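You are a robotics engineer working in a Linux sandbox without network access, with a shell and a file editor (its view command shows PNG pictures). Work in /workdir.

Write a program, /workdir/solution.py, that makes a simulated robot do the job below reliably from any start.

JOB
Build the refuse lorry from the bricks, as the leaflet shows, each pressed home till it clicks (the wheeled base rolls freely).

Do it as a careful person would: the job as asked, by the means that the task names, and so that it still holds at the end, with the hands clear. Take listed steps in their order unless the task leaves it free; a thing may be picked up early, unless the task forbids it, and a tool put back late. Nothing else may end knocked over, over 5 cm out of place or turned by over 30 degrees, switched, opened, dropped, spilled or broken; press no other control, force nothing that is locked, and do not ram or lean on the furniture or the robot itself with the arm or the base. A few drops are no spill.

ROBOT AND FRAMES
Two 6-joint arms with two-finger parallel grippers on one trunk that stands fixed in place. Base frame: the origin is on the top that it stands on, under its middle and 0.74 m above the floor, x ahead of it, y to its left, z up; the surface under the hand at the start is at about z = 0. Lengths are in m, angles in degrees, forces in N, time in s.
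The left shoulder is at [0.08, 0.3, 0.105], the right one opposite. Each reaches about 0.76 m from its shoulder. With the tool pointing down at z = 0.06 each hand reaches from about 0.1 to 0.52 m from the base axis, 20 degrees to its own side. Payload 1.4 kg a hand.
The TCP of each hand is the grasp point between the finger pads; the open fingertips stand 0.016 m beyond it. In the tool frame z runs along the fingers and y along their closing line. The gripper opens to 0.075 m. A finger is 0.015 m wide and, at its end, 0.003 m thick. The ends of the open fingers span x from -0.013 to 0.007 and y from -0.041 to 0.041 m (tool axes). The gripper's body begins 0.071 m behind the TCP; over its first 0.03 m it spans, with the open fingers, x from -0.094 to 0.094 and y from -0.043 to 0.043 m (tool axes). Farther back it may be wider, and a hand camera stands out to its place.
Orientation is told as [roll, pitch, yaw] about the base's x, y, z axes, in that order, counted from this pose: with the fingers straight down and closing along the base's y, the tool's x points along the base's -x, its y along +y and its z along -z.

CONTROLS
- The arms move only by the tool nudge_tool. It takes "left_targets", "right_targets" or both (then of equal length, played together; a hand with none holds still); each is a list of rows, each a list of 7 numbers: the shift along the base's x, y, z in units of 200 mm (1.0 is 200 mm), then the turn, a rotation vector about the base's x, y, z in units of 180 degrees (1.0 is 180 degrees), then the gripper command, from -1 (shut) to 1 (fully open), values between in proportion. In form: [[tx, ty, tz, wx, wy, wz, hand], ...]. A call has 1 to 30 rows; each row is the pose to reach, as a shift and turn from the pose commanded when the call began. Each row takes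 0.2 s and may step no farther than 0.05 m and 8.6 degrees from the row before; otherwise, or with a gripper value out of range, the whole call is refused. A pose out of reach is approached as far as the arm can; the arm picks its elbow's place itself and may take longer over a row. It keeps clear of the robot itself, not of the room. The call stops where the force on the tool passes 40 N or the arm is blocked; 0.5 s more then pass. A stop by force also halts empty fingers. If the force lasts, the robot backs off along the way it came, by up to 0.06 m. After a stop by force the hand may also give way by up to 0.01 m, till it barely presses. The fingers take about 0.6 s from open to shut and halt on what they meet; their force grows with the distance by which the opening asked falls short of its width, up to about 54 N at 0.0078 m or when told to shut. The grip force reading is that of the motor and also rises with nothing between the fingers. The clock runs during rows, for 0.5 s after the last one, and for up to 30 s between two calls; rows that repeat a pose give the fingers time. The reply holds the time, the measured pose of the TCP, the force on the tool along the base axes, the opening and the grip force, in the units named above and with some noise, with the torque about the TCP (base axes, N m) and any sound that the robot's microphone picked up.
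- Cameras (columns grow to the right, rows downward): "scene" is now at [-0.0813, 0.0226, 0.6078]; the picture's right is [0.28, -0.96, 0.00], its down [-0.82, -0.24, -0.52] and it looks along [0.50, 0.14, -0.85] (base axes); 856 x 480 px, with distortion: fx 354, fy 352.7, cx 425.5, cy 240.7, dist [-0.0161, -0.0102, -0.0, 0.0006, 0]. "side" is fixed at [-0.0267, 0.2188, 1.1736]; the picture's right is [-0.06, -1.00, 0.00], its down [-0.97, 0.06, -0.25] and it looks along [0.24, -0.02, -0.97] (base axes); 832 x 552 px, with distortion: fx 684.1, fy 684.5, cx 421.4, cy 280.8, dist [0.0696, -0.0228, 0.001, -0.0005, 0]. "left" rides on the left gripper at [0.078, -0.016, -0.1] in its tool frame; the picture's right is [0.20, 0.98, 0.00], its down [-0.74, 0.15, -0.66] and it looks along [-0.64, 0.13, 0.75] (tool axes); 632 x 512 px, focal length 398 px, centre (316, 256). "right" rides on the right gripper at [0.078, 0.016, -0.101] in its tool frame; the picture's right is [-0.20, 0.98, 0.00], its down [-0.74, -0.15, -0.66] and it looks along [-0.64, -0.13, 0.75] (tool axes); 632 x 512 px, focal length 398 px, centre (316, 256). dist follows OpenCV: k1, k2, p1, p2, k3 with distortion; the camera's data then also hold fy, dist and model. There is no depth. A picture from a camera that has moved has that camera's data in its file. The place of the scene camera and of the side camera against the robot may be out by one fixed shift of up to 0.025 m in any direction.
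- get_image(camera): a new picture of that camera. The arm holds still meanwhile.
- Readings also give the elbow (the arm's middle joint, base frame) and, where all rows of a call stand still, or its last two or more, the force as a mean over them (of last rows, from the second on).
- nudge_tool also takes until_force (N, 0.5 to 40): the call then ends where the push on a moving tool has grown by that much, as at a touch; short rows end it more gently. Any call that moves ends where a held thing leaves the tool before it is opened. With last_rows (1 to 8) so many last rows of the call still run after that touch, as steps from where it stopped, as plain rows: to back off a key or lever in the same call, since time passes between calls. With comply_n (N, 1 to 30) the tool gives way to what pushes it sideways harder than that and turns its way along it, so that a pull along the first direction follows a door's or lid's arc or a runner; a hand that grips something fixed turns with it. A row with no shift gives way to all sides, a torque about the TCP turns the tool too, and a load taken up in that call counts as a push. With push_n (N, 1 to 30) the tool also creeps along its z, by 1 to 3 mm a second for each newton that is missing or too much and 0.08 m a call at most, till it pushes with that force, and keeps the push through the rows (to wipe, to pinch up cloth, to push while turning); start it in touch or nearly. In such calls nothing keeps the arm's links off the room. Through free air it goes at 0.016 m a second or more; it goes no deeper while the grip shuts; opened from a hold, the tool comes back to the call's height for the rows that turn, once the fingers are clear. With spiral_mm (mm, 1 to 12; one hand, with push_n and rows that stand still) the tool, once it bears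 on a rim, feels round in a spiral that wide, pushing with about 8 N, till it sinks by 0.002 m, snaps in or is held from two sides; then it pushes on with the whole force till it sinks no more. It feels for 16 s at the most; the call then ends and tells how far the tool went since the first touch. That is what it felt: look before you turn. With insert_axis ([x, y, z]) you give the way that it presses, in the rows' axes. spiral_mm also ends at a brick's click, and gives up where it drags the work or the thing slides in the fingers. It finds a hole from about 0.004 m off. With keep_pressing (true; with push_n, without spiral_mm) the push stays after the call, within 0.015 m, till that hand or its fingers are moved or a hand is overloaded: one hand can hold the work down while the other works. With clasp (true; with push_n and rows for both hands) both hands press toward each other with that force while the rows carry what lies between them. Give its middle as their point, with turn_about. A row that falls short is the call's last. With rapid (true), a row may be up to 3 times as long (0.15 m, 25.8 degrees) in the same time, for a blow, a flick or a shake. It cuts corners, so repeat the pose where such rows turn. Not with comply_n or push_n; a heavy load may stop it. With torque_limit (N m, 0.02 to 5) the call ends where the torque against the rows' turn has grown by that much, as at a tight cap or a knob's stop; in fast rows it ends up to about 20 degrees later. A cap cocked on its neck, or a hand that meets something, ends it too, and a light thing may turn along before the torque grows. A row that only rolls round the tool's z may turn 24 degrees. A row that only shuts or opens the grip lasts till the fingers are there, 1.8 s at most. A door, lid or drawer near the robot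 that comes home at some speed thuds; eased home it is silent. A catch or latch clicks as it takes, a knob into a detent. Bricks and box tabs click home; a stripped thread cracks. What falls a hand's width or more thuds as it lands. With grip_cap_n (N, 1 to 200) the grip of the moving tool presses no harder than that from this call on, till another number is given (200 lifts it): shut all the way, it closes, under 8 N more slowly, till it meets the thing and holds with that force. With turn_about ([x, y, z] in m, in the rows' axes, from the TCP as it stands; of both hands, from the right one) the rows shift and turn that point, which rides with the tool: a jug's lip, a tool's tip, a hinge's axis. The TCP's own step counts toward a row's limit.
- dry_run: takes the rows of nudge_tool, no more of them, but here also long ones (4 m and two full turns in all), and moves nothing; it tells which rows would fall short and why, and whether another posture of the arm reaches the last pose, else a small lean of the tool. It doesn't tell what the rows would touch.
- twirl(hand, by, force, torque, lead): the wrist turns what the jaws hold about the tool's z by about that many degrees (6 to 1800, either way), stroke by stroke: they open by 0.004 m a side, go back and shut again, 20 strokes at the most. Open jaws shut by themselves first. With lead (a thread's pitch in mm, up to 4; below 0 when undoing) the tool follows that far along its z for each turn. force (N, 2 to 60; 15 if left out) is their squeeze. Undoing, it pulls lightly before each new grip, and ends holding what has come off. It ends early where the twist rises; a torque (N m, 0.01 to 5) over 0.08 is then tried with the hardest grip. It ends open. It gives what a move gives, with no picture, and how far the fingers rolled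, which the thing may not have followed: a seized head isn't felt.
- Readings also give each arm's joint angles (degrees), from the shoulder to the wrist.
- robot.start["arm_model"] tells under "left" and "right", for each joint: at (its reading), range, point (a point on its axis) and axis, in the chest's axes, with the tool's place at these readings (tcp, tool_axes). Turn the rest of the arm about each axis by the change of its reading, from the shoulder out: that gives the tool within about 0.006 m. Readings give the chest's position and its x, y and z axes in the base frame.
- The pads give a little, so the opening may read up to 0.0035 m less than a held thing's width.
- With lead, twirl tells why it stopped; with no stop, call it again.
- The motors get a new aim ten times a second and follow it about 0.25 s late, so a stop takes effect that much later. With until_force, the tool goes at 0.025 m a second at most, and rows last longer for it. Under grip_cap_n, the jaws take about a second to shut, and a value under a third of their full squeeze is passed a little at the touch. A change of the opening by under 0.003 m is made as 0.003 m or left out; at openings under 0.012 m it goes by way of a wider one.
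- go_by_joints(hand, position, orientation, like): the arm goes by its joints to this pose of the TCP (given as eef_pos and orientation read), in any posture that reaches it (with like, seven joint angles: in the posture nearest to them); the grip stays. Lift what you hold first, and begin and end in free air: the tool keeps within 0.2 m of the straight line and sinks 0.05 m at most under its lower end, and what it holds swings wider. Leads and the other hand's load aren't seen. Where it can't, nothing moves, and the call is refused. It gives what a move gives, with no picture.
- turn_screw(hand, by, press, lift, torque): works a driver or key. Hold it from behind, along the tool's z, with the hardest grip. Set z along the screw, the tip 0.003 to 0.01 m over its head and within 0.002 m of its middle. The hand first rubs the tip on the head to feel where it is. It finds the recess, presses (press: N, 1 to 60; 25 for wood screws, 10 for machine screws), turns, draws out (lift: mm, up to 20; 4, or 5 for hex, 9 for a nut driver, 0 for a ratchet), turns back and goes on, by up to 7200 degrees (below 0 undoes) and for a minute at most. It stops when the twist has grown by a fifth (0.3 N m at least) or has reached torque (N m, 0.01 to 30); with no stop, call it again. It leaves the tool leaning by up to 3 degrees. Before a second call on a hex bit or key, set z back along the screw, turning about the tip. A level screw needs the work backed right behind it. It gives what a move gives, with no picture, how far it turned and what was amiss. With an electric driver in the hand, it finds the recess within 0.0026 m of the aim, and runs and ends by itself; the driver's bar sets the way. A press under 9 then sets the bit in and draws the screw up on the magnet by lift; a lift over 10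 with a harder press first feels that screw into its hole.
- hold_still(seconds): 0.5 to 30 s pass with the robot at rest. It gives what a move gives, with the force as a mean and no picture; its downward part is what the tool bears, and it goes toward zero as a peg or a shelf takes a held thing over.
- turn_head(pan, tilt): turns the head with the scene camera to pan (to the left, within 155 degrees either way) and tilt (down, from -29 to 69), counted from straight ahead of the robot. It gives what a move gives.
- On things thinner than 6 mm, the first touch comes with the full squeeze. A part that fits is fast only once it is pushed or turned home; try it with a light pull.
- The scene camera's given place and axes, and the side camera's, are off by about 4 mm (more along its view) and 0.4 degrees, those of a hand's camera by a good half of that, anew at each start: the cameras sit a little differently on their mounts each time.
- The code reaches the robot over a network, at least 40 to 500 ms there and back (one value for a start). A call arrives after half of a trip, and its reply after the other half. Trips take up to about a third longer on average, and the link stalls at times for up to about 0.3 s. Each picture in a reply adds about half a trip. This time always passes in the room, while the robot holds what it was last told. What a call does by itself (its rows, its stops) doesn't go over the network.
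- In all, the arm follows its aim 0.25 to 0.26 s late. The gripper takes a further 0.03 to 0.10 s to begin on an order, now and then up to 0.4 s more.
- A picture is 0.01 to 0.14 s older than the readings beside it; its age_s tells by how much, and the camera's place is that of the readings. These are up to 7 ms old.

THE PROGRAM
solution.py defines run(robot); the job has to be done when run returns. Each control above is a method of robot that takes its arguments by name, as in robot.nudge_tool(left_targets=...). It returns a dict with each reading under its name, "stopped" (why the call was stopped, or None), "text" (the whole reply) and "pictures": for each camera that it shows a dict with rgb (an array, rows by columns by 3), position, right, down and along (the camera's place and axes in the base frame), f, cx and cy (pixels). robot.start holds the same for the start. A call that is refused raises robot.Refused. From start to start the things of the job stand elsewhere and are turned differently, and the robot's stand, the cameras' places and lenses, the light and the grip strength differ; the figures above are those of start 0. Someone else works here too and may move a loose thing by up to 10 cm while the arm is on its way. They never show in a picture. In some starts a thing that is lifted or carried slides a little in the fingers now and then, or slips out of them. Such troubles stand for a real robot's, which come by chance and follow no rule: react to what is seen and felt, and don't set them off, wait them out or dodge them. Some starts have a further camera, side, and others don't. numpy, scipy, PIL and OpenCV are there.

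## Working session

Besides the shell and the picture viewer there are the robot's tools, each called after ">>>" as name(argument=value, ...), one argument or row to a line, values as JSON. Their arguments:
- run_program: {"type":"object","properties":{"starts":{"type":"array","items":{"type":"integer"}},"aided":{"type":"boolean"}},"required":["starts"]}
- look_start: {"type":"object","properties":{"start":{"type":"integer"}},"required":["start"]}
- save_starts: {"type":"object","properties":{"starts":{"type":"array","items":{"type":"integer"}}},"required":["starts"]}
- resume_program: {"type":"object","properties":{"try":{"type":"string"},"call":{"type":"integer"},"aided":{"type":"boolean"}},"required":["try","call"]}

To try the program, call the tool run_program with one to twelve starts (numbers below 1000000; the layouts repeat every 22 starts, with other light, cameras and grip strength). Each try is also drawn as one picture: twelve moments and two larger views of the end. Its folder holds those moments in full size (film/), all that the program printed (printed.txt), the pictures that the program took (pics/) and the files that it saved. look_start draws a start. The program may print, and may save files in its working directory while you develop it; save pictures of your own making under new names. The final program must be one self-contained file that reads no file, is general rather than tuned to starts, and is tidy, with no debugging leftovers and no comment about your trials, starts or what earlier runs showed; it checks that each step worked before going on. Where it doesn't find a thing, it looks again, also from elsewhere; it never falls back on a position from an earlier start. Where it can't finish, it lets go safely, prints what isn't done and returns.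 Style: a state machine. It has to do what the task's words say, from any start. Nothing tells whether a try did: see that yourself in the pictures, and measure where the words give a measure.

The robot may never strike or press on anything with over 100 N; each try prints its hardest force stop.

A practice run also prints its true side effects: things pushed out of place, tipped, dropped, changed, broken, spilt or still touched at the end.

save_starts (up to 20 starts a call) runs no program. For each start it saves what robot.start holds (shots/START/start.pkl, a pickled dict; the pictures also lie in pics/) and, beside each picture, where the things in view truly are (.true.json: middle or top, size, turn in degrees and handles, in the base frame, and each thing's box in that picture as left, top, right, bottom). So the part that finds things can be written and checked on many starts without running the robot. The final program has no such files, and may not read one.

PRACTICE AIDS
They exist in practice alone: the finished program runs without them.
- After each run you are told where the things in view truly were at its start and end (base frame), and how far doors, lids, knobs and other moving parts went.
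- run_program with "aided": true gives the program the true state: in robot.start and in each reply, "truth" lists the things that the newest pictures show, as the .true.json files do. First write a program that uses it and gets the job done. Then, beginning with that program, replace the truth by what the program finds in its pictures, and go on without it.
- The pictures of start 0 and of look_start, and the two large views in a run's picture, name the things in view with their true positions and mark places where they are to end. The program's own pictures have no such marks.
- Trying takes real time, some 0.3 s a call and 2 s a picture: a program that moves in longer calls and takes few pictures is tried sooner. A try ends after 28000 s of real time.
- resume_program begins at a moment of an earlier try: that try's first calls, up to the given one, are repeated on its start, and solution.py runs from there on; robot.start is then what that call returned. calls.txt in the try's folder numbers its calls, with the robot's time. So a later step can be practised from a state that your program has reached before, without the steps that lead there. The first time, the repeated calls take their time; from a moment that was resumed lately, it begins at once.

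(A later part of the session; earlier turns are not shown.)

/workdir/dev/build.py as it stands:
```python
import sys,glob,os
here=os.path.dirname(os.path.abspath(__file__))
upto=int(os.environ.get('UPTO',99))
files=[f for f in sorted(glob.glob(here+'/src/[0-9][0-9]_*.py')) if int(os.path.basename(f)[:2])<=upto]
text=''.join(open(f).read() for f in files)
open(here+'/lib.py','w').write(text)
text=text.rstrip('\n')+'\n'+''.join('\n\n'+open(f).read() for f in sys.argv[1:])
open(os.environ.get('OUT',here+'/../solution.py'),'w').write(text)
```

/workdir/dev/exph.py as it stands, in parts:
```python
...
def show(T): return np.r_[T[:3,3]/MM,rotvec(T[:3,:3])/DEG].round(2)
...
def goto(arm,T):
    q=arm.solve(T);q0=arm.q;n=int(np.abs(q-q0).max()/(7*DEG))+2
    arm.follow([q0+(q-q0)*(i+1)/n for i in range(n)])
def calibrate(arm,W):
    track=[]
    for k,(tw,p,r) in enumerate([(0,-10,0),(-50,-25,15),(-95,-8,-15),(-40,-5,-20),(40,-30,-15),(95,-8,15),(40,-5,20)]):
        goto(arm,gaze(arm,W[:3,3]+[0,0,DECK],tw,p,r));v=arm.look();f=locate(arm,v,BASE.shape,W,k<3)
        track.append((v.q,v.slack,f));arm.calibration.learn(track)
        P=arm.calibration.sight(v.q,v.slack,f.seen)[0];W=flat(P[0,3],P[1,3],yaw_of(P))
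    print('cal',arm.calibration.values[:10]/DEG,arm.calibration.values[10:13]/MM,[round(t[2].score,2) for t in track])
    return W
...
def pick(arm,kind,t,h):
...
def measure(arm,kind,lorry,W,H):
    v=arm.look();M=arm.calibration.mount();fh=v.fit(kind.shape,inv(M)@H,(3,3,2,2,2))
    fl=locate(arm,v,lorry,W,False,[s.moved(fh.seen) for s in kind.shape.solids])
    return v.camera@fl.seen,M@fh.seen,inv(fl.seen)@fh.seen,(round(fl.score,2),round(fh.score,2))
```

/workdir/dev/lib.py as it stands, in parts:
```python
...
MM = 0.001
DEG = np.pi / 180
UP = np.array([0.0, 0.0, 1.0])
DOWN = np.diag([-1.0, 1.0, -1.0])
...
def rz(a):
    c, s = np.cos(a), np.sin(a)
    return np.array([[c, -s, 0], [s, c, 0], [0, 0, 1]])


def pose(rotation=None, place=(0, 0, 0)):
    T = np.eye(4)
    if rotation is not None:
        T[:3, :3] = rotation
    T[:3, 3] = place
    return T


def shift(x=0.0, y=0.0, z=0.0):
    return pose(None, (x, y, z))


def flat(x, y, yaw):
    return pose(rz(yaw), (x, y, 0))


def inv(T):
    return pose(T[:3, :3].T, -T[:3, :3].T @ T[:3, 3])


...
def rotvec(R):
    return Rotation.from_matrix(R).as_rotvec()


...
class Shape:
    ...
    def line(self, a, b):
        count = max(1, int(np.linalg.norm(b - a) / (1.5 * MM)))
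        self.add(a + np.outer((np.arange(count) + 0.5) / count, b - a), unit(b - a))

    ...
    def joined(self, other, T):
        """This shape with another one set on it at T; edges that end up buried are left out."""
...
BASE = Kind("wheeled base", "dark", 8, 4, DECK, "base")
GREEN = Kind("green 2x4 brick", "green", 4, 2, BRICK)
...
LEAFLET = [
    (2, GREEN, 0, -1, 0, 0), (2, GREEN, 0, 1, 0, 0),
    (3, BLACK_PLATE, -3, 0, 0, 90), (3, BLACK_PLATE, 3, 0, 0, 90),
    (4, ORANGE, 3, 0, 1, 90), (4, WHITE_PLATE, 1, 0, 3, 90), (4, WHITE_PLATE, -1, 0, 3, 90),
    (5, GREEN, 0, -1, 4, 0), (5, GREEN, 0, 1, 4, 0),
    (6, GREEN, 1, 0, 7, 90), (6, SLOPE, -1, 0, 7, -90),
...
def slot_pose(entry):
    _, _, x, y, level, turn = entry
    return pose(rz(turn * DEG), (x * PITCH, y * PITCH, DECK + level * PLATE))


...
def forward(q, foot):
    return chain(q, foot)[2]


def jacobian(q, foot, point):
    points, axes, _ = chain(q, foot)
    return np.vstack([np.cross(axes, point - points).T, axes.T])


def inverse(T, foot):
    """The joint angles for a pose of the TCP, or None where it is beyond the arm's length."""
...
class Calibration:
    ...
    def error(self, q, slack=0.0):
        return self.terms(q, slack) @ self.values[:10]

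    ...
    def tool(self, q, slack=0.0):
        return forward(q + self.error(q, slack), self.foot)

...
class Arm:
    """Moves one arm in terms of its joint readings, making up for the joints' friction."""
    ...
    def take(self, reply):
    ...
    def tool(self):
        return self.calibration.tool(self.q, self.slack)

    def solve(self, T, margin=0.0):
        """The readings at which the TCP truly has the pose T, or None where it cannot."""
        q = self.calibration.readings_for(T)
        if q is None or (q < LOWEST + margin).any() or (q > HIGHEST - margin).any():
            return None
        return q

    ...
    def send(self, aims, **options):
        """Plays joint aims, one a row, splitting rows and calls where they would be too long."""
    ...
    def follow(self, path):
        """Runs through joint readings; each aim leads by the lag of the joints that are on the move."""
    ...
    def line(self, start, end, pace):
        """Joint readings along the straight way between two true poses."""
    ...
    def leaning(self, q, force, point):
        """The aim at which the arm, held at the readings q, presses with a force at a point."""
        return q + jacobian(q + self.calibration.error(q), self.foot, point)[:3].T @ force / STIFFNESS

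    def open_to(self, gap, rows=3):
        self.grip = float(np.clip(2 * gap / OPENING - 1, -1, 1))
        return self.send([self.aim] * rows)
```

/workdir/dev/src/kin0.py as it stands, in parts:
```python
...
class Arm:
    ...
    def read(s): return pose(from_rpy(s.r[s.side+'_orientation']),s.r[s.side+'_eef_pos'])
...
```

```bash
cd /workdir && cat > dev/exp3.py <<'E'
def rpy(T):
    return [float(v) for v in Rotation.from_matrix(T[:3,:3]@DOWN).as_euler('xyz',degrees=True)]
def byj(arm,q):
    T=forward(q,arm.foot)
    r=arm.take(arm.robot.go_by_joints(hand=arm.side,position=[float(v) for v in T[:3,3]],orientation=rpy(T)));arm.aim=q.copy();return r
def run(robot):
    arm=Arm(robot,'left');rng=np.random.default_rng(0);log=[]
    T=pose(rz(0.1)@DOWN,[0.34,0.30,0.10]);goto(arm,T);t=arm.q.copy();b=t-3*DEG
    def rec(tag,*a):
        log.append((tag,a,arm.aim.copy(),arm.q.copy(),arm.reply['t']))
    ramp=[b,b,b]+[b+(t-b)*(i+1)/4 for i in range(4)]
    for n in (4,22):
        for k in range(12):
            arm.send(ramp+[t]*n);rec('still%d'%n)
    for k in range(4):
        arm.send(ramp);rec('seq0')
        for i in range(2): arm.take(robot.hold_still(seconds=3));rec('seqhold')
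        for i in range(6): arm.send([t]);rec('seqzero')
    for k in range(10):
        arm.send([b,b,b]+[t-1.0*DEG]*2);arm.send([t-0.5*DEG,t]);rec('short')
    try:
        for k in range(12):
            arm.send([b,b]);r=byj(arm,t);rec('joints')
        print(r['text'][:200])
    except robot.Refused as e: print('refused',e)
    pickle.dump(log,open('log.pkl','wb'))
E
python3 dev/build.py dev/exph.py dev/exp3.py
cat > /tmp/a3.py <<'E'
import pickle,numpy as np,sys,glob
sys.path.insert(0,'dev');from lib import *
np.set_printoptions(precision=2,suppress=True,linewidth=220)
L=pickle.load(open(sorted(glob.glob('runs/*/log.pkl'))[-1],'rb'));D=np.pi/180
foot=np.array([0.06,0.3,0.105]);E={}
for tag,a,aim,q,t in L:
    A,B=forward(aim,foot),forward(q,foot);e=np.r_[(A[:3,3]-B[:3,3])/MM,rotvec(A[:3,:3]@B[:3,:3].T)/D];E.setdefault(tag,[]).append(np.r_[e,(aim-q)/D])
    if tag.startswith('seq') or tag in sys.argv: print(tag,e,(aim-q)/D,t)
for k,v in E.items(): print(k,'mean',np.mean(v,0),'sd',np.std(v,0))
E
```

```text
(no output)
```

>>> run_program(
  starts=[9],
)

```text
start 9: the program ran to its end; ended at 229 s after 105 calls; force stops 0; side effects: none; picture: runs/011_start9/film.png
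truly, at the start (base frame, m): dark grey wheeled base middle [0.329, 0.262, 0.018], turned 81.0 degrees; green two-by-four brick middle [0.318, 0.416, 0.012], turned -102.0 degrees; green two-by-four brick middle [0.42, -0.027, 0.012], turned -99.0 degrees; black two-by-four building plate middle [0.47, -0.139, 0.005], turned -14.0 degrees; black two-by-four building plate middle [0.12, -0.053, 0.005], turned 154.0 degrees; orange two-by-four brick middle [0.42, 0.158, 0.012], turned -5.0 degrees; white two-by-four building plate middle [0.218, 0.646, 0.005], turned -152.0 degrees; white two-by-four building plate middle [0.445, 0.546, 0.005], turned -179.0 degrees; green two-by-four brick middle [0.369, 0.681, 0.012], turned 104.0 degrees; green two-by-four brick middle [0.24, 0.519, 0.012], turned -40.0 degrees; green two-by-four sloped brick middle [0.265, -0.027, 0.012], turned -60.0 degrees; green two-by-four brick middle [0.413, 0.091, 0.012], turned 43.0 degrees; orange one-by-four brick middle [0.425, 0.469, 0.012], turned -150.0 degrees; orange one-by-four brick middle [0.232, 0.286, 0.012], turned 129.0 degrees; white one-by-four window frame middle [0.213, 0.362, 0.021], turned -43.0 degrees; grey two-by-four building tile middle [0.45, 0.345, 0.003], turned -138.0 degrees
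truly, at the end (base frame, m): dark grey wheeled base middle [0.329, 0.262, 0.018], turned 81.0 degrees; green two-by-four brick middle [0.318, 0.416, 0.012], turned -102.0 degrees; green two-by-four brick middle [0.42, -0.027, 0.012], turned -99.0 degrees; black two-by-four building plate middle [0.47, -0.139, 0.005], turned -14.0 degrees; black two-by-four building plate middle [0.12, -0.053, 0.005], turned 154.0 degrees; orange two-by-four brick middle [0.42, 0.158, 0.012], turned -5.0 degrees; white two-by-four building plate middle [0.218, 0.646, 0.005], turned -152.0 degrees; white two-by-four building plate middle [0.445, 0.546, 0.005], turned -179.0 degrees; green two-by-four brick middle [0.369, 0.681, 0.012], turned 104.0 degrees; green two-by-four brick middle [0.24, 0.519, 0.012], turned -40.0 degrees; green two-by-four sloped brick middle [0.265, -0.027, 0.012], turned -60.0 degrees; green two-by-four brick middle [0.413, 0.091, 0.012], turned 43.0 degrees; orange one-by-four brick middle [0.425, 0.469, 0.012], turned -150.0 degrees; orange one-by-four brick middle [0.232, 0.286, 0.012], turned 129.0 degrees; white one-by-four window frame middle [0.213, 0.362, 0.021], turned -43.0 degrees; grey two-by-four building tile middle [0.45, 0.345, 0.003], turned -138.0 degrees
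t: 229.4
left_eef_pos: [0.3481, 0.2991, 0.1058]
left_orientation: [-0.9, -2.0, 4.4]
left_contact_force: [-0.3, -1.3, 0.5]
left_moment: [-0.06, 0.0, -0.02]
left_finger_gap: 0.075
left_finger_force: 0.1
```

```bash
cd /workdir && python3 /tmp/a3.py joints
```

```text
seq0 [-4.7   3.5  -6.2   0.73  1.87  1.01] [0.37 0.81 0.73 0.32 0.77 0.63] 119.4
seqhold [-3.3   3.3  -5.6   0.76  1.58  0.7 ] [0.28 0.83 0.52 0.21 0.78 0.42] 123.0
seqhold [-3.    3.2  -5.3   0.66  1.57  0.7 ] [0.32 0.89 0.38 0.28 0.68 0.38] 126.6
seqzero [-3.    3.1  -5.3   0.67  1.47  0.7 ] [0.29 0.79 0.48 0.18 0.69 0.41] 127.4
seqzero [-2.9   3.1  -5.2   0.67  1.47  0.7 ] [0.29 0.81 0.43 0.21 0.69 0.41] 128.2
seqzero [-2.9   3.1  -5.2   0.67  1.47  0.7 ] [0.29 0.81 0.43 0.21 0.69 0.41] 129.0
seqzero [-2.8   3.1  -5.1   0.67  1.47  0.7 ] [0.29 0.83 0.39 0.24 0.69 0.41] 129.8
seqzero [-2.8   3.2  -4.8   0.67  1.47  0.7 ] [0.31 0.83 0.32 0.3  0.69 0.39] 130.6
seqzero [-2.7   3.1  -4.8   0.67  1.47  0.7 ] [0.29 0.85 0.3  0.31 0.69 0.41] 131.4
seq0 [-4.2   1.3  -6.4   0.92  1.99  1.01] [-0.12  1.01  0.54  0.41  0.97  1.12] 133.8
seqhold [-3.7   0.8  -5.8   0.64  1.77  0.8 ] [-0.09  0.91  0.5   0.34  0.68  0.89] 137.4
seqhold [-3.5   0.7  -5.6   0.54  1.76  0.7 ] [-0.07  0.95  0.41  0.39  0.58  0.77] 141.0
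seqzero [-3.5   0.7  -5.5   0.54  1.76  0.7 ] [-0.07  0.95  0.39  0.41  0.58  0.77] 141.8
seqzero [-3.4   0.7  -5.5   0.55  1.66  0.7 ] [-0.07  0.88  0.46  0.31  0.58  0.77] 142.6
seqzero [-3.4   0.7  -5.4   0.55  1.66  0.7 ] [-0.07  0.88  0.44  0.33  0.58  0.77] 143.4
seqzero [-3.4   0.7  -5.4   0.55  1.66  0.7 ] [-0.07  0.88  0.44  0.33  0.58  0.77] 144.2
seqzero [-3.3   0.7  -5.3   0.55  1.66  0.7 ] [-0.07  0.9   0.39  0.36  0.58  0.77] 145.0
seqzero [-3.3   0.7  -5.3   0.55  1.66  0.7 ] [-0.07  0.9   0.39  0.36  0.58  0.77] 145.8
seq0 [-4.5   2.2  -7.    0.8   2.28  1.01] [0.1  1.23 0.46 0.57 0.85 0.9 ] 148.0
seqhold [-4.    2.1  -6.7   0.8   2.18  0.81] [0.06 1.25 0.35 0.56 0.85 0.74] 151.6
seqhold [-3.7   1.8  -6.3   0.81  2.08  0.81] [-0.    1.22  0.29  0.56  0.86  0.8 ] 155.2
seqzero [-3.7   1.8  -6.2   0.81  2.08  0.81] [-0.    1.21  0.27  0.58  0.86  0.8 ] 156.1
seqzero [-3.6   1.8  -6.2   0.82  1.98  0.81] [-0.    1.14  0.34  0.48  0.86  0.81] 156.9
seqzero [-3.6   1.8  -6.1   0.82  1.98  0.81] [-0.    1.14  0.32  0.5   0.86  0.81] 157.7
seqzero [-3.5   1.7  -6.    0.82  1.98  0.81] [-0.02  1.16  0.27  0.53  0.87  0.82] 158.5
seqzero [-3.5   1.7  -6.    0.82  1.98  0.81] [-0.02  1.16  0.27  0.53  0.87  0.82] 159.3
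seqzero [-3.4   1.7  -5.9   0.82  1.98  0.81] [-0.02  1.18  0.22  0.56  0.87  0.82] 160.1
seq0 [-6.2   2.5  -5.5   0.71  2.07  0.91] [0.19 0.65 0.79 0.62 0.76 0.71] 162.3
seqhold [-5.8   2.3  -5.    0.62  1.97  0.71] [0.18 0.64 0.68 0.64 0.66 0.52] 165.9
seqhold [-5.6   2.1  -4.7   0.63  1.87  0.71] [0.14 0.58 0.66 0.61 0.67 0.56] 169.5
seqzero [-5.5   2.1  -4.6   0.63  1.87  0.71] [0.14 0.6  0.61 0.64 0.67 0.56] 170.3
seqzero [-5.5   2.1  -4.6   0.64  1.77  0.7 ] [0.14 0.51 0.71 0.53 0.67 0.56] 171.2
seqzero [-5.4   2.1  -4.5   0.64  1.77  0.6 ] [0.12 0.53 0.66 0.56 0.67 0.48] 172.0
seqzero [-5.3   2.   -4.5   0.64  1.77  0.6 ] [0.11 0.55 0.64 0.56 0.67 0.49] 172.8
seqzero [-5.3   2.   -4.5   0.64  1.77  0.6 ] [0.11 0.55 0.64 0.56 0.67 0.49] 173.6
seqzero [-5.2   2.   -4.4   0.64  1.77  0.6 ] [0.11 0.57 0.59 0.59 0.67 0.49] 174.4
joints [-6.9   2.2  -6.5   0.78  2.48  1.11] [0.13 0.89 0.79 0.78 0.84 0.97] 206.8
joints [-7.    2.9  -6.1   0.67  2.57  1.21] [0.32 0.95 0.64 0.97 0.73 0.88] 208.8
joints [-6.1   2.7  -6.3   0.6   2.26  1.11] [0.31 0.86 0.75 0.64 0.64 0.79] 210.9
joints [-6.3   2.7  -5.8   0.68  2.47  1.21] [0.28 1.   0.49 0.96 0.74 0.92] 212.9
joints [-6.3   2.9  -6.4   0.69  2.37  1.21] [0.31 0.92 0.72 0.72 0.74 0.89] 215.0
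joints [-6.2   2.4  -6.    0.87  2.59  1.11] [0.11 1.13 0.4  1.04 0.93 0.99] 217.0
joints [-6.2   2.5  -6.2   0.78  2.48  1.01] [0.17 1.04 0.54 0.88 0.83 0.83] 219.1
joints [-6.5   2.4  -5.3   0.91  2.19  1.01] [0.09 0.69 0.71 0.77 0.95 0.91] 221.2
joints [-6.5   3.   -6.    0.78  2.48  1.31] [0.29 0.96 0.58 0.91 0.84 1.01] 223.2
joints [-7.    3.2  -6.    0.77  2.58  1.11] [0.31 0.95 0.61 1.   0.82 0.79] 225.3
joints [-6.2   2.7  -5.7   0.89  2.39  1.21] [0.17 0.94 0.53 0.9  0.95 1.03] 227.3
joints [-6.8   2.9  -6.3   0.78  2.58  1.31] [0.28 1.   0.63 0.94 0.83 1.02] 229.4
still4 mean [-5.02  2.88 -6.07  0.71  2.04  0.87  0.26  0.89  0.63  0.51  0.75  0.61] sd [0.78 0.65 0.95 0.11 0.16 0.1  0.12 0.21 0.36 0.27 0.11 0.16]
still22 mean [-4.17  2.58 -5.35  0.66  1.88  0.89  0.23  0.91  0.41  0.54  0.7   0.66] sd [1.14 0.81 0.77 0.11 0.23 0.13 0.15 0.15 0.28 0.26 0.11 0.18]
seq0 mean [-4.9   2.37 -6.28  0.79  2.06  0.98  0.14  0.93  0.63  0.48  0.84  0.84] sd [0.77 0.79 0.54 0.08 0.15 0.04 0.18 0.22 0.14 0.12 0.09 0.19]
seqhold mean [-4.07  2.04 -5.63  0.68  1.85  0.74  0.1   0.91  0.47  0.45  0.72  0.64] sd [0.98 0.89 0.61 0.09 0.21 0.05 0.14 0.22 0.13 0.15 0.09 0.18]
seqzero mean [-3.79  1.9  -5.26  0.67  1.73  0.71  0.08  0.86  0.43  0.42  0.7   0.63] sd [0.95 0.86 0.58 0.1  0.19 0.07 0.14 0.22 0.14 0.14 0.1  0.17]
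short mean [-5.73  3.4  -6.6   0.7   2.25  1.01  0.37  0.94  0.72  0.58  0.74  0.63] sd [0.73 0.75 0.85 0.11 0.09 0.06 0.17 0.19 0.18 0.21 0.11 0.14]
joints mean [-6.5   2.71 -6.05  0.77  2.45  1.16  0.23  0.94  0.62  0.87  0.82  0.92] sd [0.32 0.28 0.32 0.09 0.12 0.1  0.08 0.1  0.11 0.12 0.09 0.08]
```

```bash
cd /workdir && python3 - <<'E'
s=open('dev/exp3.py').read()
open('dev/exph.py','a').write(s[:s.index('def run')])
E
cat > dev/exp3.py <<'E'
def run(robot):
    arm=Arm(robot,'left');rng=np.random.default_rng(0);log=[]
    T=pose(rz(0.1)@DOWN,[0.34,0.30,0.10]);goto(arm,T);t=arm.q.copy();b=t-3*DEG
    def rec(tag,*a):
        log.append((tag,a,arm.aim.copy(),arm.q.copy(),arm.reply['t']))
    for step in (0.02,0.06,0.15,0.4):
        byj(arm,b);byj(arm,t);rec('start')
        for k in range(12):
            arm.send([arm.aim+step*DEG]);rec('step%g'%step)
    for step in (0.06,0.15,0.4):
        byj(arm,b);byj(arm,t);rec('start')
        for k in range(12):
            byj(arm,arm.aim+step*DEG);rec('jstep%g'%step)
    pickle.dump(log,open('log.pkl','wb'))
E
python3 dev/build.py dev/exph.py dev/exp3.py
cat > /tmp/a3.py <<'E'
import pickle,numpy as np,sys,glob
sys.path.insert(0,'dev');from lib import *
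np.set_printoptions(precision=2,suppress=True,linewidth=220)
L=pickle.load(open(sorted(glob.glob('runs/*/log.pkl'))[-1],'rb'));D=np.pi/180
foot=np.array([0.06,0.3,0.105]);E={}
for tag,a,aim,q,t in L:
    A,B=forward(aim,foot),forward(q,foot);e=np.r_[(A[:3,3]-B[:3,3])/MM,rotvec(A[:3,:3]@B[:3,:3].T)/D];E.setdefault(tag,[]).append(np.r_[e,(aim-q)/D])
    print(tag,e[:3],(aim-q)/D,t)
E
```

```text
(no output)
```

>>> run_program(
  starts=[9],
  aided=true,
)

```text
start 9: the program ran to its end; ended at 82 s after 99 calls; force stops 0; side effects: none; picture: runs/012_start9/film.png
truly, at the start (base frame, m): dark grey wheeled base middle [0.329, 0.262, 0.018], turned 81.0 degrees; green two-by-four brick middle [0.318, 0.416, 0.012], turned -102.0 degrees; green two-by-four brick middle [0.42, -0.027, 0.012], turned -99.0 degrees; black two-by-four building plate middle [0.47, -0.139, 0.005], turned -14.0 degrees; black two-by-four building plate middle [0.12, -0.053, 0.005], turned 154.0 degrees; orange two-by-four brick middle [0.42, 0.158, 0.012], turned -5.0 degrees; white two-by-four building plate middle [0.218, 0.646, 0.005], turned -152.0 degrees; white two-by-four building plate middle [0.445, 0.546, 0.005], turned -179.0 degrees; green two-by-four brick middle [0.369, 0.681, 0.012], turned 104.0 degrees; green two-by-four brick middle [0.24, 0.519, 0.012], turned -40.0 degrees; green two-by-four sloped brick middle [0.265, -0.027, 0.012], turned -60.0 degrees; green two-by-four brick middle [0.413, 0.091, 0.012], turned 43.0 degrees; orange one-by-four brick middle [0.425, 0.469, 0.012], turned -150.0 degrees; orange one-by-four brick middle [0.232, 0.286, 0.012], turned 129.0 degrees; white one-by-four window frame middle [0.213, 0.362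, 0.021], turned -43.0 degrees; grey two-by-four building tile middle [0.45, 0.345, 0.003], turned -138.0 degrees
truly, at the end (base frame, m): dark grey wheeled base middle [0.329, 0.262, 0.018], turned 81.0 degrees; green two-by-four brick middle [0.318, 0.416, 0.012], turned -102.0 degrees; green two-by-four brick middle [0.42, -0.027, 0.012], turned -99.0 degrees; black two-by-four building plate middle [0.47, -0.139, 0.005], turned -14.0 degrees; black two-by-four building plate middle [0.12, -0.053, 0.005], turned 154.0 degrees; orange two-by-four brick middle [0.42, 0.158, 0.012], turned -5.0 degrees; white two-by-four building plate middle [0.218, 0.646, 0.005], turned -152.0 degrees; white two-by-four building plate middle [0.445, 0.546, 0.005], turned -179.0 degrees; green two-by-four brick middle [0.369, 0.681, 0.012], turned 104.0 degrees; green two-by-four brick middle [0.24, 0.519, 0.012], turned -40.0 degrees; green two-by-four sloped brick middle [0.265, -0.027, 0.012], turned -60.0 degrees; green two-by-four brick middle [0.413, 0.091, 0.012], turned 43.0 degrees; orange one-by-four brick middle [0.425, 0.469, 0.012], turned -150.0 degrees; orange one-by-four brick middle [0.232, 0.286, 0.012], turned 129.0 degrees; white one-by-four window frame middle [0.213, 0.362, 0.021], turned -43.0 degrees; grey two-by-four building tile middle [0.45, 0.345, 0.003], turned -138.0 degrees
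```

```bash
cd /workdir && python3 /tmp/a3.py
```

```text
start [-6.7  2.6 -6.1] [0.16 0.84 0.75 0.78 0.95 1.05] 3.2
step0.02 [-4.28  2.64 -5.15] [0.19 0.75 0.54 0.43 0.8  0.75] 4.1
step0.02 [-3.36  2.37 -4.4 ] [0.15 0.81 0.27 0.49 0.73 0.53] 4.9
step0.02 [-3.03  2.81 -4.24] [0.21 0.84 0.19 0.5  0.76 0.51] 5.7
step0.02 [-2.81  2.95 -4.09] [0.22 0.86 0.14 0.5  0.79 0.44] 6.5
step0.02 [-2.79  2.49 -4.04] [0.23 0.81 0.18 0.45 0.61 0.47] 7.4
step0.02 [-2.97  2.52 -4.18] [0.23 0.83 0.2  0.47 0.63 0.51] 8.2
step0.02 [-3.15  2.66 -4.33] [0.25 0.75 0.32 0.39 0.66 0.53] 9.0
step0.02 [-3.13  2.7  -4.38] [0.27 0.81 0.27 0.43 0.58 0.35] 9.8
step0.02 [-3.21  2.83 -4.52] [0.32 0.85 0.27 0.45 0.5  0.14] 10.6
step0.02 [-3.49  2.87 -4.57] [0.32 0.85 0.29 0.49 0.52 0.18] 11.4
step0.02 [-3.47  3.01 -4.71] [0.34 0.91 0.26 0.52 0.54 0.2 ] 12.2
step0.02 [-3.64  3.04 -4.76] [0.34 0.84 0.36 0.46 0.57 0.24] 13.0
start [-6.9  2.9 -6.7] [0.26 0.8  0.93 0.63 0.84 0.94] 14.7
step0.06 [-4.33  2.81 -4.94] [0.27 0.66 0.6  0.38 0.76 0.85] 15.6
step0.06 [-3.37  3.12 -4.38] [0.36 0.74 0.35 0.41 0.63 0.58] 16.4
step0.06 [-3.81  3.43 -4.72] [0.43 0.82 0.37 0.49 0.59 0.43] 17.2
step0.06 [-3.14  3.64 -4.26] [0.46 0.66 0.41 0.28 0.59 0.32] 18.1
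step0.06 [-3.58  3.85 -4.69] [0.48 0.74 0.44 0.35 0.65 0.42] 18.9
step0.06 [-4.22  3.16 -4.82] [0.37 0.76 0.48 0.46 0.61 0.45] 19.7
step0.06 [-3.87  2.96 -4.75] [0.3  0.82 0.39 0.47 0.69 0.54] 20.5
step0.06 [-3.11  2.97 -5.18] [0.31 0.79 0.49 0.18 0.68 0.55] 21.3
step0.06 [-3.65  2.17 -5.7 ] [0.13 0.85 0.57 0.21 0.74 0.65] 22.1
step0.06 [-4.1   2.57 -6.03] [0.17 0.93 0.59 0.3  0.8  0.63] 22.9
step0.06 [-3.84  2.67 -6.25] [0.24 0.96 0.6  0.22 0.68 0.48] 23.7
step0.06 [-4.19  2.07 -5.86] [0.09 0.86 0.63 0.27 0.75 0.55] 24.5
start [-6.5  3.  -5.8] [0.26 0.78 0.73 0.75 0.85 0.84] 26.2
step0.15 [-4.74  2.53 -5.  ] [0.28 0.81 0.47 0.6  0.65 0.82] 27.0
step0.15 [-5.28  2.95 -5.49] [0.33 0.94 0.48 0.71 0.71 0.77] 27.9
step0.15 [-5.24  3.66 -5.57] [0.41 0.91 0.54 0.62 0.69 0.29] 28.7
step0.15 [-4.9   3.57 -5.33] [0.42 1.02 0.37 0.72 0.68 0.38] 29.5
step0.15 [-5.06  2.47 -5.37] [0.2  0.93 0.5  0.62 0.67 0.4 ] 30.4
step0.15 [-4.34  3.16 -4.41] [0.37 0.54 0.65 0.28 0.61 0.33] 31.2
step0.15 [-5.42  3.45 -5.22] [0.38 0.75 0.68 0.49 0.76 0.52] 32.0
step0.15 [-6.31  3.13 -6.23] [0.47 0.87 0.84 0.52 0.53 0.54] 32.8
step0.15 [-6.1   2.5  -6.22] [0.26 0.97 0.74 0.57 0.71 0.74] 33.7
step0.15 [-5.1   2.56 -5.39] [0.38 0.91 0.58 0.5  0.54 0.73] 34.5
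step0.15 [-5.71  3.42 -5.35] [0.46 0.93 0.6  0.62 0.72 0.75] 35.5
step0.15 [-5.72  2.87 -5.3 ] [0.34 0.86 0.67 0.55 0.73 0.77] 36.3
start [-6.   3.  -5.2] [0.15 0.8  0.55 0.82 1.06 0.95] 38.0
step0.4 [-5.58  3.53 -6.41] [0.43 0.8  0.86 0.37 0.63 0.37] 38.8
step0.4 [-5.92  2.4  -6.82] [0.1  0.92 0.86 0.42 0.92 0.7 ] 39.6
step0.4 [-5.71  2.53 -6.83] [0.3  1.12 0.7  0.52 0.62 0.61] 40.4
step0.4 [-6.34  2.3  -5.94] [0.27 0.93 0.75 0.61 0.64 0.74] 41.2
step0.4 [-6.32  3.12 -6.34] [0.41 0.84 0.97 0.33 0.7  0.7 ] 42.0
step0.4 [-6.23  1.89 -5.35] [0.18 0.79 0.83 0.47 0.74 0.95] 42.8
step0.4 [-6.59  3.3  -6.46] [0.51 1.16 0.77 0.56 0.61 0.52] 43.6
step0.4 [-7.08  2.06 -4.57] [0.28 0.65 0.92 0.55 0.64 0.68] 44.5
step0.4 [-6.7   1.57 -5.08] [0.2  0.86 0.84 0.53 0.61 0.77] 45.3
step0.4 [-7.25  2.02 -3.88] [0.22 0.65 0.86 0.65 0.77 0.69] 46.1
step0.4 [-6.62  2.82 -4.19] [0.44 1.07 0.52 0.81 0.63 0.39] 46.9
step0.4 [-6.62  1.86 -3.6 ] [0.28 0.95 0.55 0.82 0.64 0.69] 47.7
start [-6.   2.2 -4.8] [0.12 0.78 0.49 0.89 0.86 0.98] 49.4
jstep0.06 [-4.83  2.81 -5.04] [0.18 0.75 0.54 0.55 0.84 0.54] 50.2
jstep0.06 [-5.17  2.72 -5.48] [0.13 0.76 0.64 0.52 0.91 0.61] 51.0
jstep0.06 [-4.81  2.33 -5.42] [0.16 0.81 0.58 0.5  0.68 0.4 ] 51.9
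jstep0.06 [-5.24  2.64 -5.86] [0.24 0.88 0.62 0.56 0.64 0.34] 52.7
jstep0.06 [-4.98  2.85 -5.89] [0.25 0.92 0.57 0.54 0.71 0.45] 53.5
jstep0.06 [-4.22  2.66 -5.72] [0.27 0.97 0.47 0.47 0.59 0.35] 54.3
jstep0.06 [-4.37  2.76 -5.65] [0.32 1.   0.43 0.54 0.56 0.42] 55.1
jstep0.06 [-5.01  2.87 -5.88] [0.35 1.03 0.48 0.63 0.52 0.31] 55.9
jstep0.06 [-5.45  3.27 -6.3 ] [0.41 1.02 0.61 0.6  0.59 0.37] 56.7
jstep0.06 [-4.2   3.07 -5.53] [0.33 1.17 0.23 0.7  0.68 0.47] 57.5
jstep0.06 [-4.54  2.97 -5.85] [0.28 1.18 0.32 0.69 0.74 0.54] 58.3
jstep0.06 [-4.39  2.67 -5.06] [0.37 0.96 0.36 0.61 0.44 0.37] 59.1
start [-6.4  2.5 -5.6] [0.23 0.88 0.57 0.9  0.74 0.87] 60.8
jstep0.15 [-5.34  3.23 -5.5 ] [0.29 0.8  0.62 0.59 0.84 0.71] 61.6
jstep0.15 [-5.78  3.25 -6.19] [0.45 0.93 0.67 0.63 0.6  0.75] 62.5
jstep0.15 [-5.04  2.66 -5.57] [0.29 0.75 0.69 0.42 0.61 0.51] 63.3
jstep0.15 [-5.3   2.57 -5.43] [0.19 0.84 0.59 0.58 0.78 0.61] 64.1
jstep0.15 [-5.76  2.77 -6.67] [0.36 1.07 0.68 0.59 0.54 0.54] 64.9
jstep0.15 [-5.44  3.36 -6.01] [0.5  0.98 0.61 0.57 0.55 0.6 ] 65.7
jstep0.15 [-5.72  2.45 -6.02] [0.28 0.96 0.66 0.58 0.63 0.72] 66.5
jstep0.15 [-4.81  2.73 -5.63] [0.34 0.91 0.59 0.44 0.65 0.77] 67.3
jstep0.15 [-5.5   3.2  -6.32] [0.39 1.01 0.69 0.48 0.72 0.71] 68.1
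jstep0.15 [-5.6   2.16 -5.59] [0.23 1.   0.57 0.64 0.62 0.67] 68.9
jstep0.15 [-4.91  3.02 -4.45] [0.38 0.7  0.58 0.46 0.67 0.63] 69.7
jstep0.15 [-5.32  2.67 -5.2 ] [0.28 0.85 0.63 0.49 0.74 0.73] 70.5
start [-6.2  2.7 -5.3] [0.15 0.94 0.44 0.99 0.94 0.85] 72.2
jstep0.4 [-5.98  3.23 -6.01] [0.35 0.98 0.59 0.76 0.71 0.55] 73.0
jstep0.4 [-5.62  3.   -5.62] [0.37 1.03 0.47 0.78 0.61 0.53] 73.8
jstep0.4 [-6.21  2.83 -6.03] [0.26 1.01 0.65 0.7  0.81 0.74] 74.7
jstep0.4 [-5.34  2.4  -5.54] [0.12 1.07 0.47 0.68 0.94 0.88] 75.5
jstep0.4 [-6.42  3.02 -5.24] [0.36 0.79 0.79 0.57 0.71 0.55] 76.3
jstep0.4 [-6.13  2.99 -5.65] [0.32 0.92 0.76 0.5  0.78 0.5 ] 77.1
jstep0.4 [-5.69  2.9  -5.26] [0.39 1.22 0.4  0.77 0.64 0.45] 77.9
jstep0.4 [-6.88  2.96 -4.57] [0.41 0.81 0.75 0.67 0.73 0.65] 78.7
jstep0.4 [-6.6   2.67 -4.78] [0.32 0.9  0.73 0.61 0.75 0.55] 79.5
jstep0.4 [-6.65  3.02 -3.98] [0.38 0.7  0.77 0.57 0.81 0.53] 80.3
jstep0.4 [-6.72  3.12 -4.29] [0.45 1.07 0.55 0.8  0.72 0.38] 81.1
jstep0.4 [-7.22  2.56 -3.9 ] [0.45 0.94 0.66 0.81 0.64 0.62] 82.0
```

```bash
cd /workdir && cat >> dev/exph.py <<'E'
def err(rel,S): return (show(rel@inv(S)@shift(*S[:3,3]))-np.r_[S[:3,3]/MM,0,0,0]).round(2)
def sounds(r): return [l for l in r['text'].split('\n') if not l.startswith(('left_','right_','t:','chest','head','left joints','truth'))]
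def correction(arm,W,rel,S,joints=(1,3,4,5)):
    P=W@rel;G=W@S
    e=np.r_[G[:3,3]-P[:3,3],rotvec(G[:3,:3]@P[:3,:3].T)]
    J=jacobian(arm.q+arm.calibration.error(arm.q),arm.foot,P[:3,3]);d=np.zeros(6);k=[0,1,2,5]
    d[list(joints)]=np.linalg.solve(J[k][:,joints],e[k]);return d
THRESH=np.array([0,0,0,0.9,1.15,1.0])*DEG
def fine(arm,kind,lorry,W,H,S,tol=0.25,n=8):
    hist=[]
    for i in range(n):
        W,H,rel,sc=measure(arm,kind,lorry,W,H);d=correction(arm,W,rel,S)
        miss=np.array([d[3]*0.25/MM,d[4]*0.18/MM,d[5]*0.044/MM]);hist.append(miss.round(2))
        on=np.r_[0,0,0,np.abs(miss)>tol]
        if not on.any(): break
        c=arm.q.copy();big=np.abs(d*on).max()>0.6*DEG
        amp=on*np.sign(d)*((THRESH+np.abs(d)/0.45) if not big else (THRESH*0.7+np.abs(d)/0.62))
        arm.send([c]+[c+amp]*(1+big)+[c])
    print('  fine',*hist)
    return W,H,rel,d
E
cat > dev/exp2.py <<'E'
def run(robot):
    arm=Arm(robot,'left');tr=robot.start['truth']
    W=flat(*tr[0]['centre'][:2],tr[0]['yaw']*DEG);W=calibrate(arm,W)
    gs=sorted([t for t in tr if t['name']=='green two-by-four brick'],key=lambda t:abs(np.linalg.norm((t['centre']-arm.foot)[:2])-0.3))
    if (inv(W)@np.r_[arm.foot,1])[1]>0: W=W@flat(0,0,np.pi)
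    lorry=BASE.shape
    for k,dirn in ((0,np.array([1,0])),(1,np.array([0,1]))):
        H=pick(arm,GREEN,gs[k],8*MM)
        S=slot_pose(LEAFLET[k]);S=min([S,S@flat(0,0,np.pi)],key=lambda s:abs(inverse(W@s@inv(H),arm.foot)[5]))
        goto(arm,W@shift(z=0.06)@S@inv(H));arm.follow(arm.line(arm.tool(),W@shift(z=0.03)@S@inv(H),0.01));W,H,rel,sc=measure(arm,GREEN,lorry,W,H)
        for off in (1.3,1.0,0.8,0.6,0.4,0.2,0,0):
            O=shift(*(dirn*off*MM),4*MM)
            arm.follow(arm.line(arm.tool(),W@shift(z=0.004+0.02*k*(off==1.3))@O@S@inv(H),0.006));byj(arm,arm.q)
            if k and off==1.3:
                W,H,rel,d=fine(arm,GREEN,lorry,W,H,shift(y=1.5*MM,z=0.02)@O@S,0.6);arm.follow(arm.line(arm.tool(),shift(z=-0.02)@arm.tool(),0.006));byj(arm,arm.q)
            W,H,rel,d=fine(arm,GREEN,lorry,W,H,O@S);print(off,'hover',err(rel,S),d/DEG)
            q=arm.q.copy();q[1]+=d[1]+1.1*DEG;W0=W
            arm.send([arm.q,(arm.q+q)/2,q,q])
            for F in (0,3,8,14,20,28):
                if F: r=arm.send([arm.leaning(q,-UP*F,(W@S)[:3,3])]*3)
                W,H,rel,sc=measure(arm,GREEN,lorry,W,H);print('  F',F,err(rel,S),arm.force,'base',show(inv(W0)@W)[[0,1,5]],sounds(arm.reply))
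                if F==8 and rel[2,3]-S[2,3]>3.6*MM: break
            arm.send([q,arm.q])
            if rel[2,3]-S[2,3]<3*MM: break
            arm.follow(arm.line(arm.tool(),shift(z=0.012)@arm.tool(),0.006))
        arm.open_to(0.075);arm.follow(arm.line(arm.tool(),shift(z=0.07)@arm.tool(),0.01));lorry=lorry.joined(GREEN.shape,S)
E
python3 dev/build.py dev/exph.py dev/exp2.py
```

```text
(no output)
```

>>> run_program(
  starts=[9],
  aided=true,
)

```text
start 9: the program ran to its end; ended at 175 s after 198 calls; force stops 0; side effects: none; picture: runs/013_start9/film.png
truly, at the start (base frame, m): dark grey wheeled base middle [0.329, 0.262, 0.018], turned 81.0 degrees; green two-by-four brick middle [0.318, 0.416, 0.012], turned -102.0 degrees; green two-by-four brick middle [0.42, -0.027, 0.012], turned -99.0 degrees; black two-by-four building plate middle [0.47, -0.139, 0.005], turned -14.0 degrees; black two-by-four building plate middle [0.12, -0.053, 0.005], turned 154.0 degrees; orange two-by-four brick middle [0.42, 0.158, 0.012], turned -5.0 degrees; white two-by-four building plate middle [0.218, 0.646, 0.005], turned -152.0 degrees; white two-by-four building plate middle [0.445, 0.546, 0.005], turned -179.0 degrees; green two-by-four brick middle [0.369, 0.681, 0.012], turned 104.0 degrees; green two-by-four brick middle [0.24, 0.519, 0.012], turned -40.0 degrees; green two-by-four sloped brick middle [0.265, -0.027, 0.012], turned -60.0 degrees; green two-by-four brick middle [0.413, 0.091, 0.012], turned 43.0 degrees; orange one-by-four brick middle [0.425, 0.469, 0.012], turned -150.0 degrees; orange one-by-four brick middle [0.232, 0.286, 0.012], turned 129.0 degrees; white one-by-four window frame middle [0.213, 0.362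, 0.021], turned -43.0 degrees; grey two-by-four building tile middle [0.45, 0.345, 0.003], turned -138.0 degrees
truly, at the end (base frame, m): dark grey wheeled base middle [0.33, 0.269, 0.018], turned 81.0 degrees; green two-by-four brick middle [0.346, 0.266, 0.045], turned -99.0 degrees; green two-by-four brick middle [0.42, -0.027, 0.012], turned -99.0 degrees; black two-by-four building plate middle [0.47, -0.139, 0.005], turned -14.0 degrees; black two-by-four building plate middle [0.12, -0.053, 0.005], turned 154.0 degrees; orange two-by-four brick middle [0.42, 0.158, 0.012], turned -5.0 degrees; white two-by-four building plate middle [0.218, 0.646, 0.005], turned -152.0 degrees; white two-by-four building plate middle [0.445, 0.546, 0.005], turned -179.0 degrees; green two-by-four brick middle [0.369, 0.681, 0.012], turned 104.0 degrees; green two-by-four brick middle [0.314, 0.271, 0.046], turned -99.0 degrees; green two-by-four sloped brick middle [0.265, -0.027, 0.012], turned -60.0 degrees; green two-by-four brick middle [0.413, 0.091, 0.012], turned 43.0 degrees; orange one-by-four brick middle [0.425, 0.469, 0.012], turned -150.0 degrees; orange one-by-four brick middle [0.232, 0.286, 0.012], turned 129.0 degrees; white one-by-four window frame middle [0.213, 0.362, 0.021], turned -43.0 degrees; grey two-by-four building tile middle [0.45, 0.345, 0.003], turned -138.0 degrees
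2 10.5] base [-0.85  0.81 -0.04] []
  fine [ 0.24 -0.3   0.01] [ 0.27 -0.33  0.02] [ 0.23 -0.32  0.02] [ 0.24 -0.27  0.07] [ 0.21 -0.26  0.06] [ 0.23 -0.24  0.09]
0.2 hover [-0.14  0.03  3.24 -0.53  0.16 -0.11] [ 0.   -0.18  0.    0.05 -0.08  0.12]
  F 0 [-0.14  0.04  3.23 -0.52  0.25 -0.07] [ 0.1 -0.3 -0.5] base [-0.07 -0.29  0.03] []
  F 3 [-0.15  0.05  3.21 -0.52  0.22 -0.08] [-0.4  1.3  0.5] base [-0.07 -0.09  0.07] []
  F 8 [-0.17  0.02  3.31 -1.01 -0.05 -0.09] [-1.   0.1  5.9] base [-0.63  0.31  0.1 ] []
  F 14 [-0.17  0.04  3.32 -1.   -0.12 -0.12] [-2.2  0.3 11.4] base [-0.71  0.31  0.11] []
  F 20 [-0.15  0.02  3.21 -1.09 -0.16 -0.13] [-2.2  0.6 17. ] base [-0.62  0.55  0.09] []
  F 28 [-0.12  0.04  2.82 -1.19 -0.2  -0.16] [ 0.   0.6 22.9] base [-0.85  0.6   0.12] []
brick [  0.51 -12.91  -1.35   0.2    1.27  -0.36] 0.85
at [ 2.45 -0.89  0.44  0.1   0.37  0.03]
gap 0.0627 56.2
in hand [-0.36 -1.24 -0.03 -0.15  1.02  0.15] 0.76
  fine [-2.43 -0.44 -0.31] [-0.42 -0.5  -0.31]
  fine [ 1.63 -0.38 -0.33] [ 0.21 -0.4  -0.16] [ 0.17  0.26 -0.07] [ 0.2  -0.19 -0.1 ]
1.3 hover [-0.11  1.84  5.55  1.74  0.1   0.14] [ 0.    0.35  0.    0.05 -0.06 -0.13]
  F 0 [-0.13  1.55  4.08  1.48  0.13  0.22] [-1.8  0.6 -0.3] base [-0.16 -0.13  0.02] []
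  F 3 [-0.1   1.46  3.61  1.38  0.09  0.21] [-0.1 -0.3  5.3] base [-0.12  0.22  0.05] []
  F 8 [-0.05  1.38  3.62  1.27  0.01  0.12] [-0.7  0.8  7.8] base [0.16 0.47 0.08] []
  fine [ 0.37 -0.15 -0.12] [ 0.2  -0.19 -0.14]
1.0 hover [-0.08  1.72  6.39 -0.19  0.07  0.19] [ 0.    0.54  0.    0.05 -0.06 -0.18]
  F 0 [ 0.02  1.29  3.93 -0.64 -0.03  0.06] [-1.1 -0.3  1.5] base [ 0.06 -0.2   0.09] []
  F 3 [-0.07  1.35  3.85 -0.6   0.14  0.21] [-2.   0.5  3.3] base [0.01 0.53 0.06] []
  F 8 [-0.    1.28  3.88 -0.68  0.03  0.07] [-2.4  1.1  8.1] base [-0.08  0.45  0.08] []
  fine [ 1.04 -0.2  -0.16] [ 0.2  -0.18 -0.12]
0.8 hover [-0.08  1.13  4.55 -0.58  0.11  0.15] [ 0.    0.13  0.    0.04 -0.06 -0.15]
  F 0 [ 0.03 -0.18  3.81 -1.22 -0.01  0.1 ] [-2.7  0.1  0.3] base [ 0.03 -0.84 -0.01] []
  F 3 [ 0.01 -0.34  3.72 -1.48  0.03  0.24] [-1.3 -0.9  3.3] base [-0.05  0.02 -0.03] []
  F 8 [ 0.03 -0.15  3.37 -1.31 -0.07  0.19] [-1.5  0.   6.6] base [-0.08  0.56 -0.06] []
  F 14 [-0.06 -0.03  2.85 -1.32  0.13  0.26] [-1.5  0.6 12.6] base [-0.04  0.64 -0.08] []
  F 20 [-0.05 -0.08  2.39 -1.48  0.2   0.26] [ 0.2  0.5 18.2] base [-0.09  0.92  0.01] []
  F 28 [ 0.02 -0.04  0.66 -1.76  0.01  0.2 ] [-3.2  0.5 23.8] base [-0.05  1.24 -0.03] []
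```

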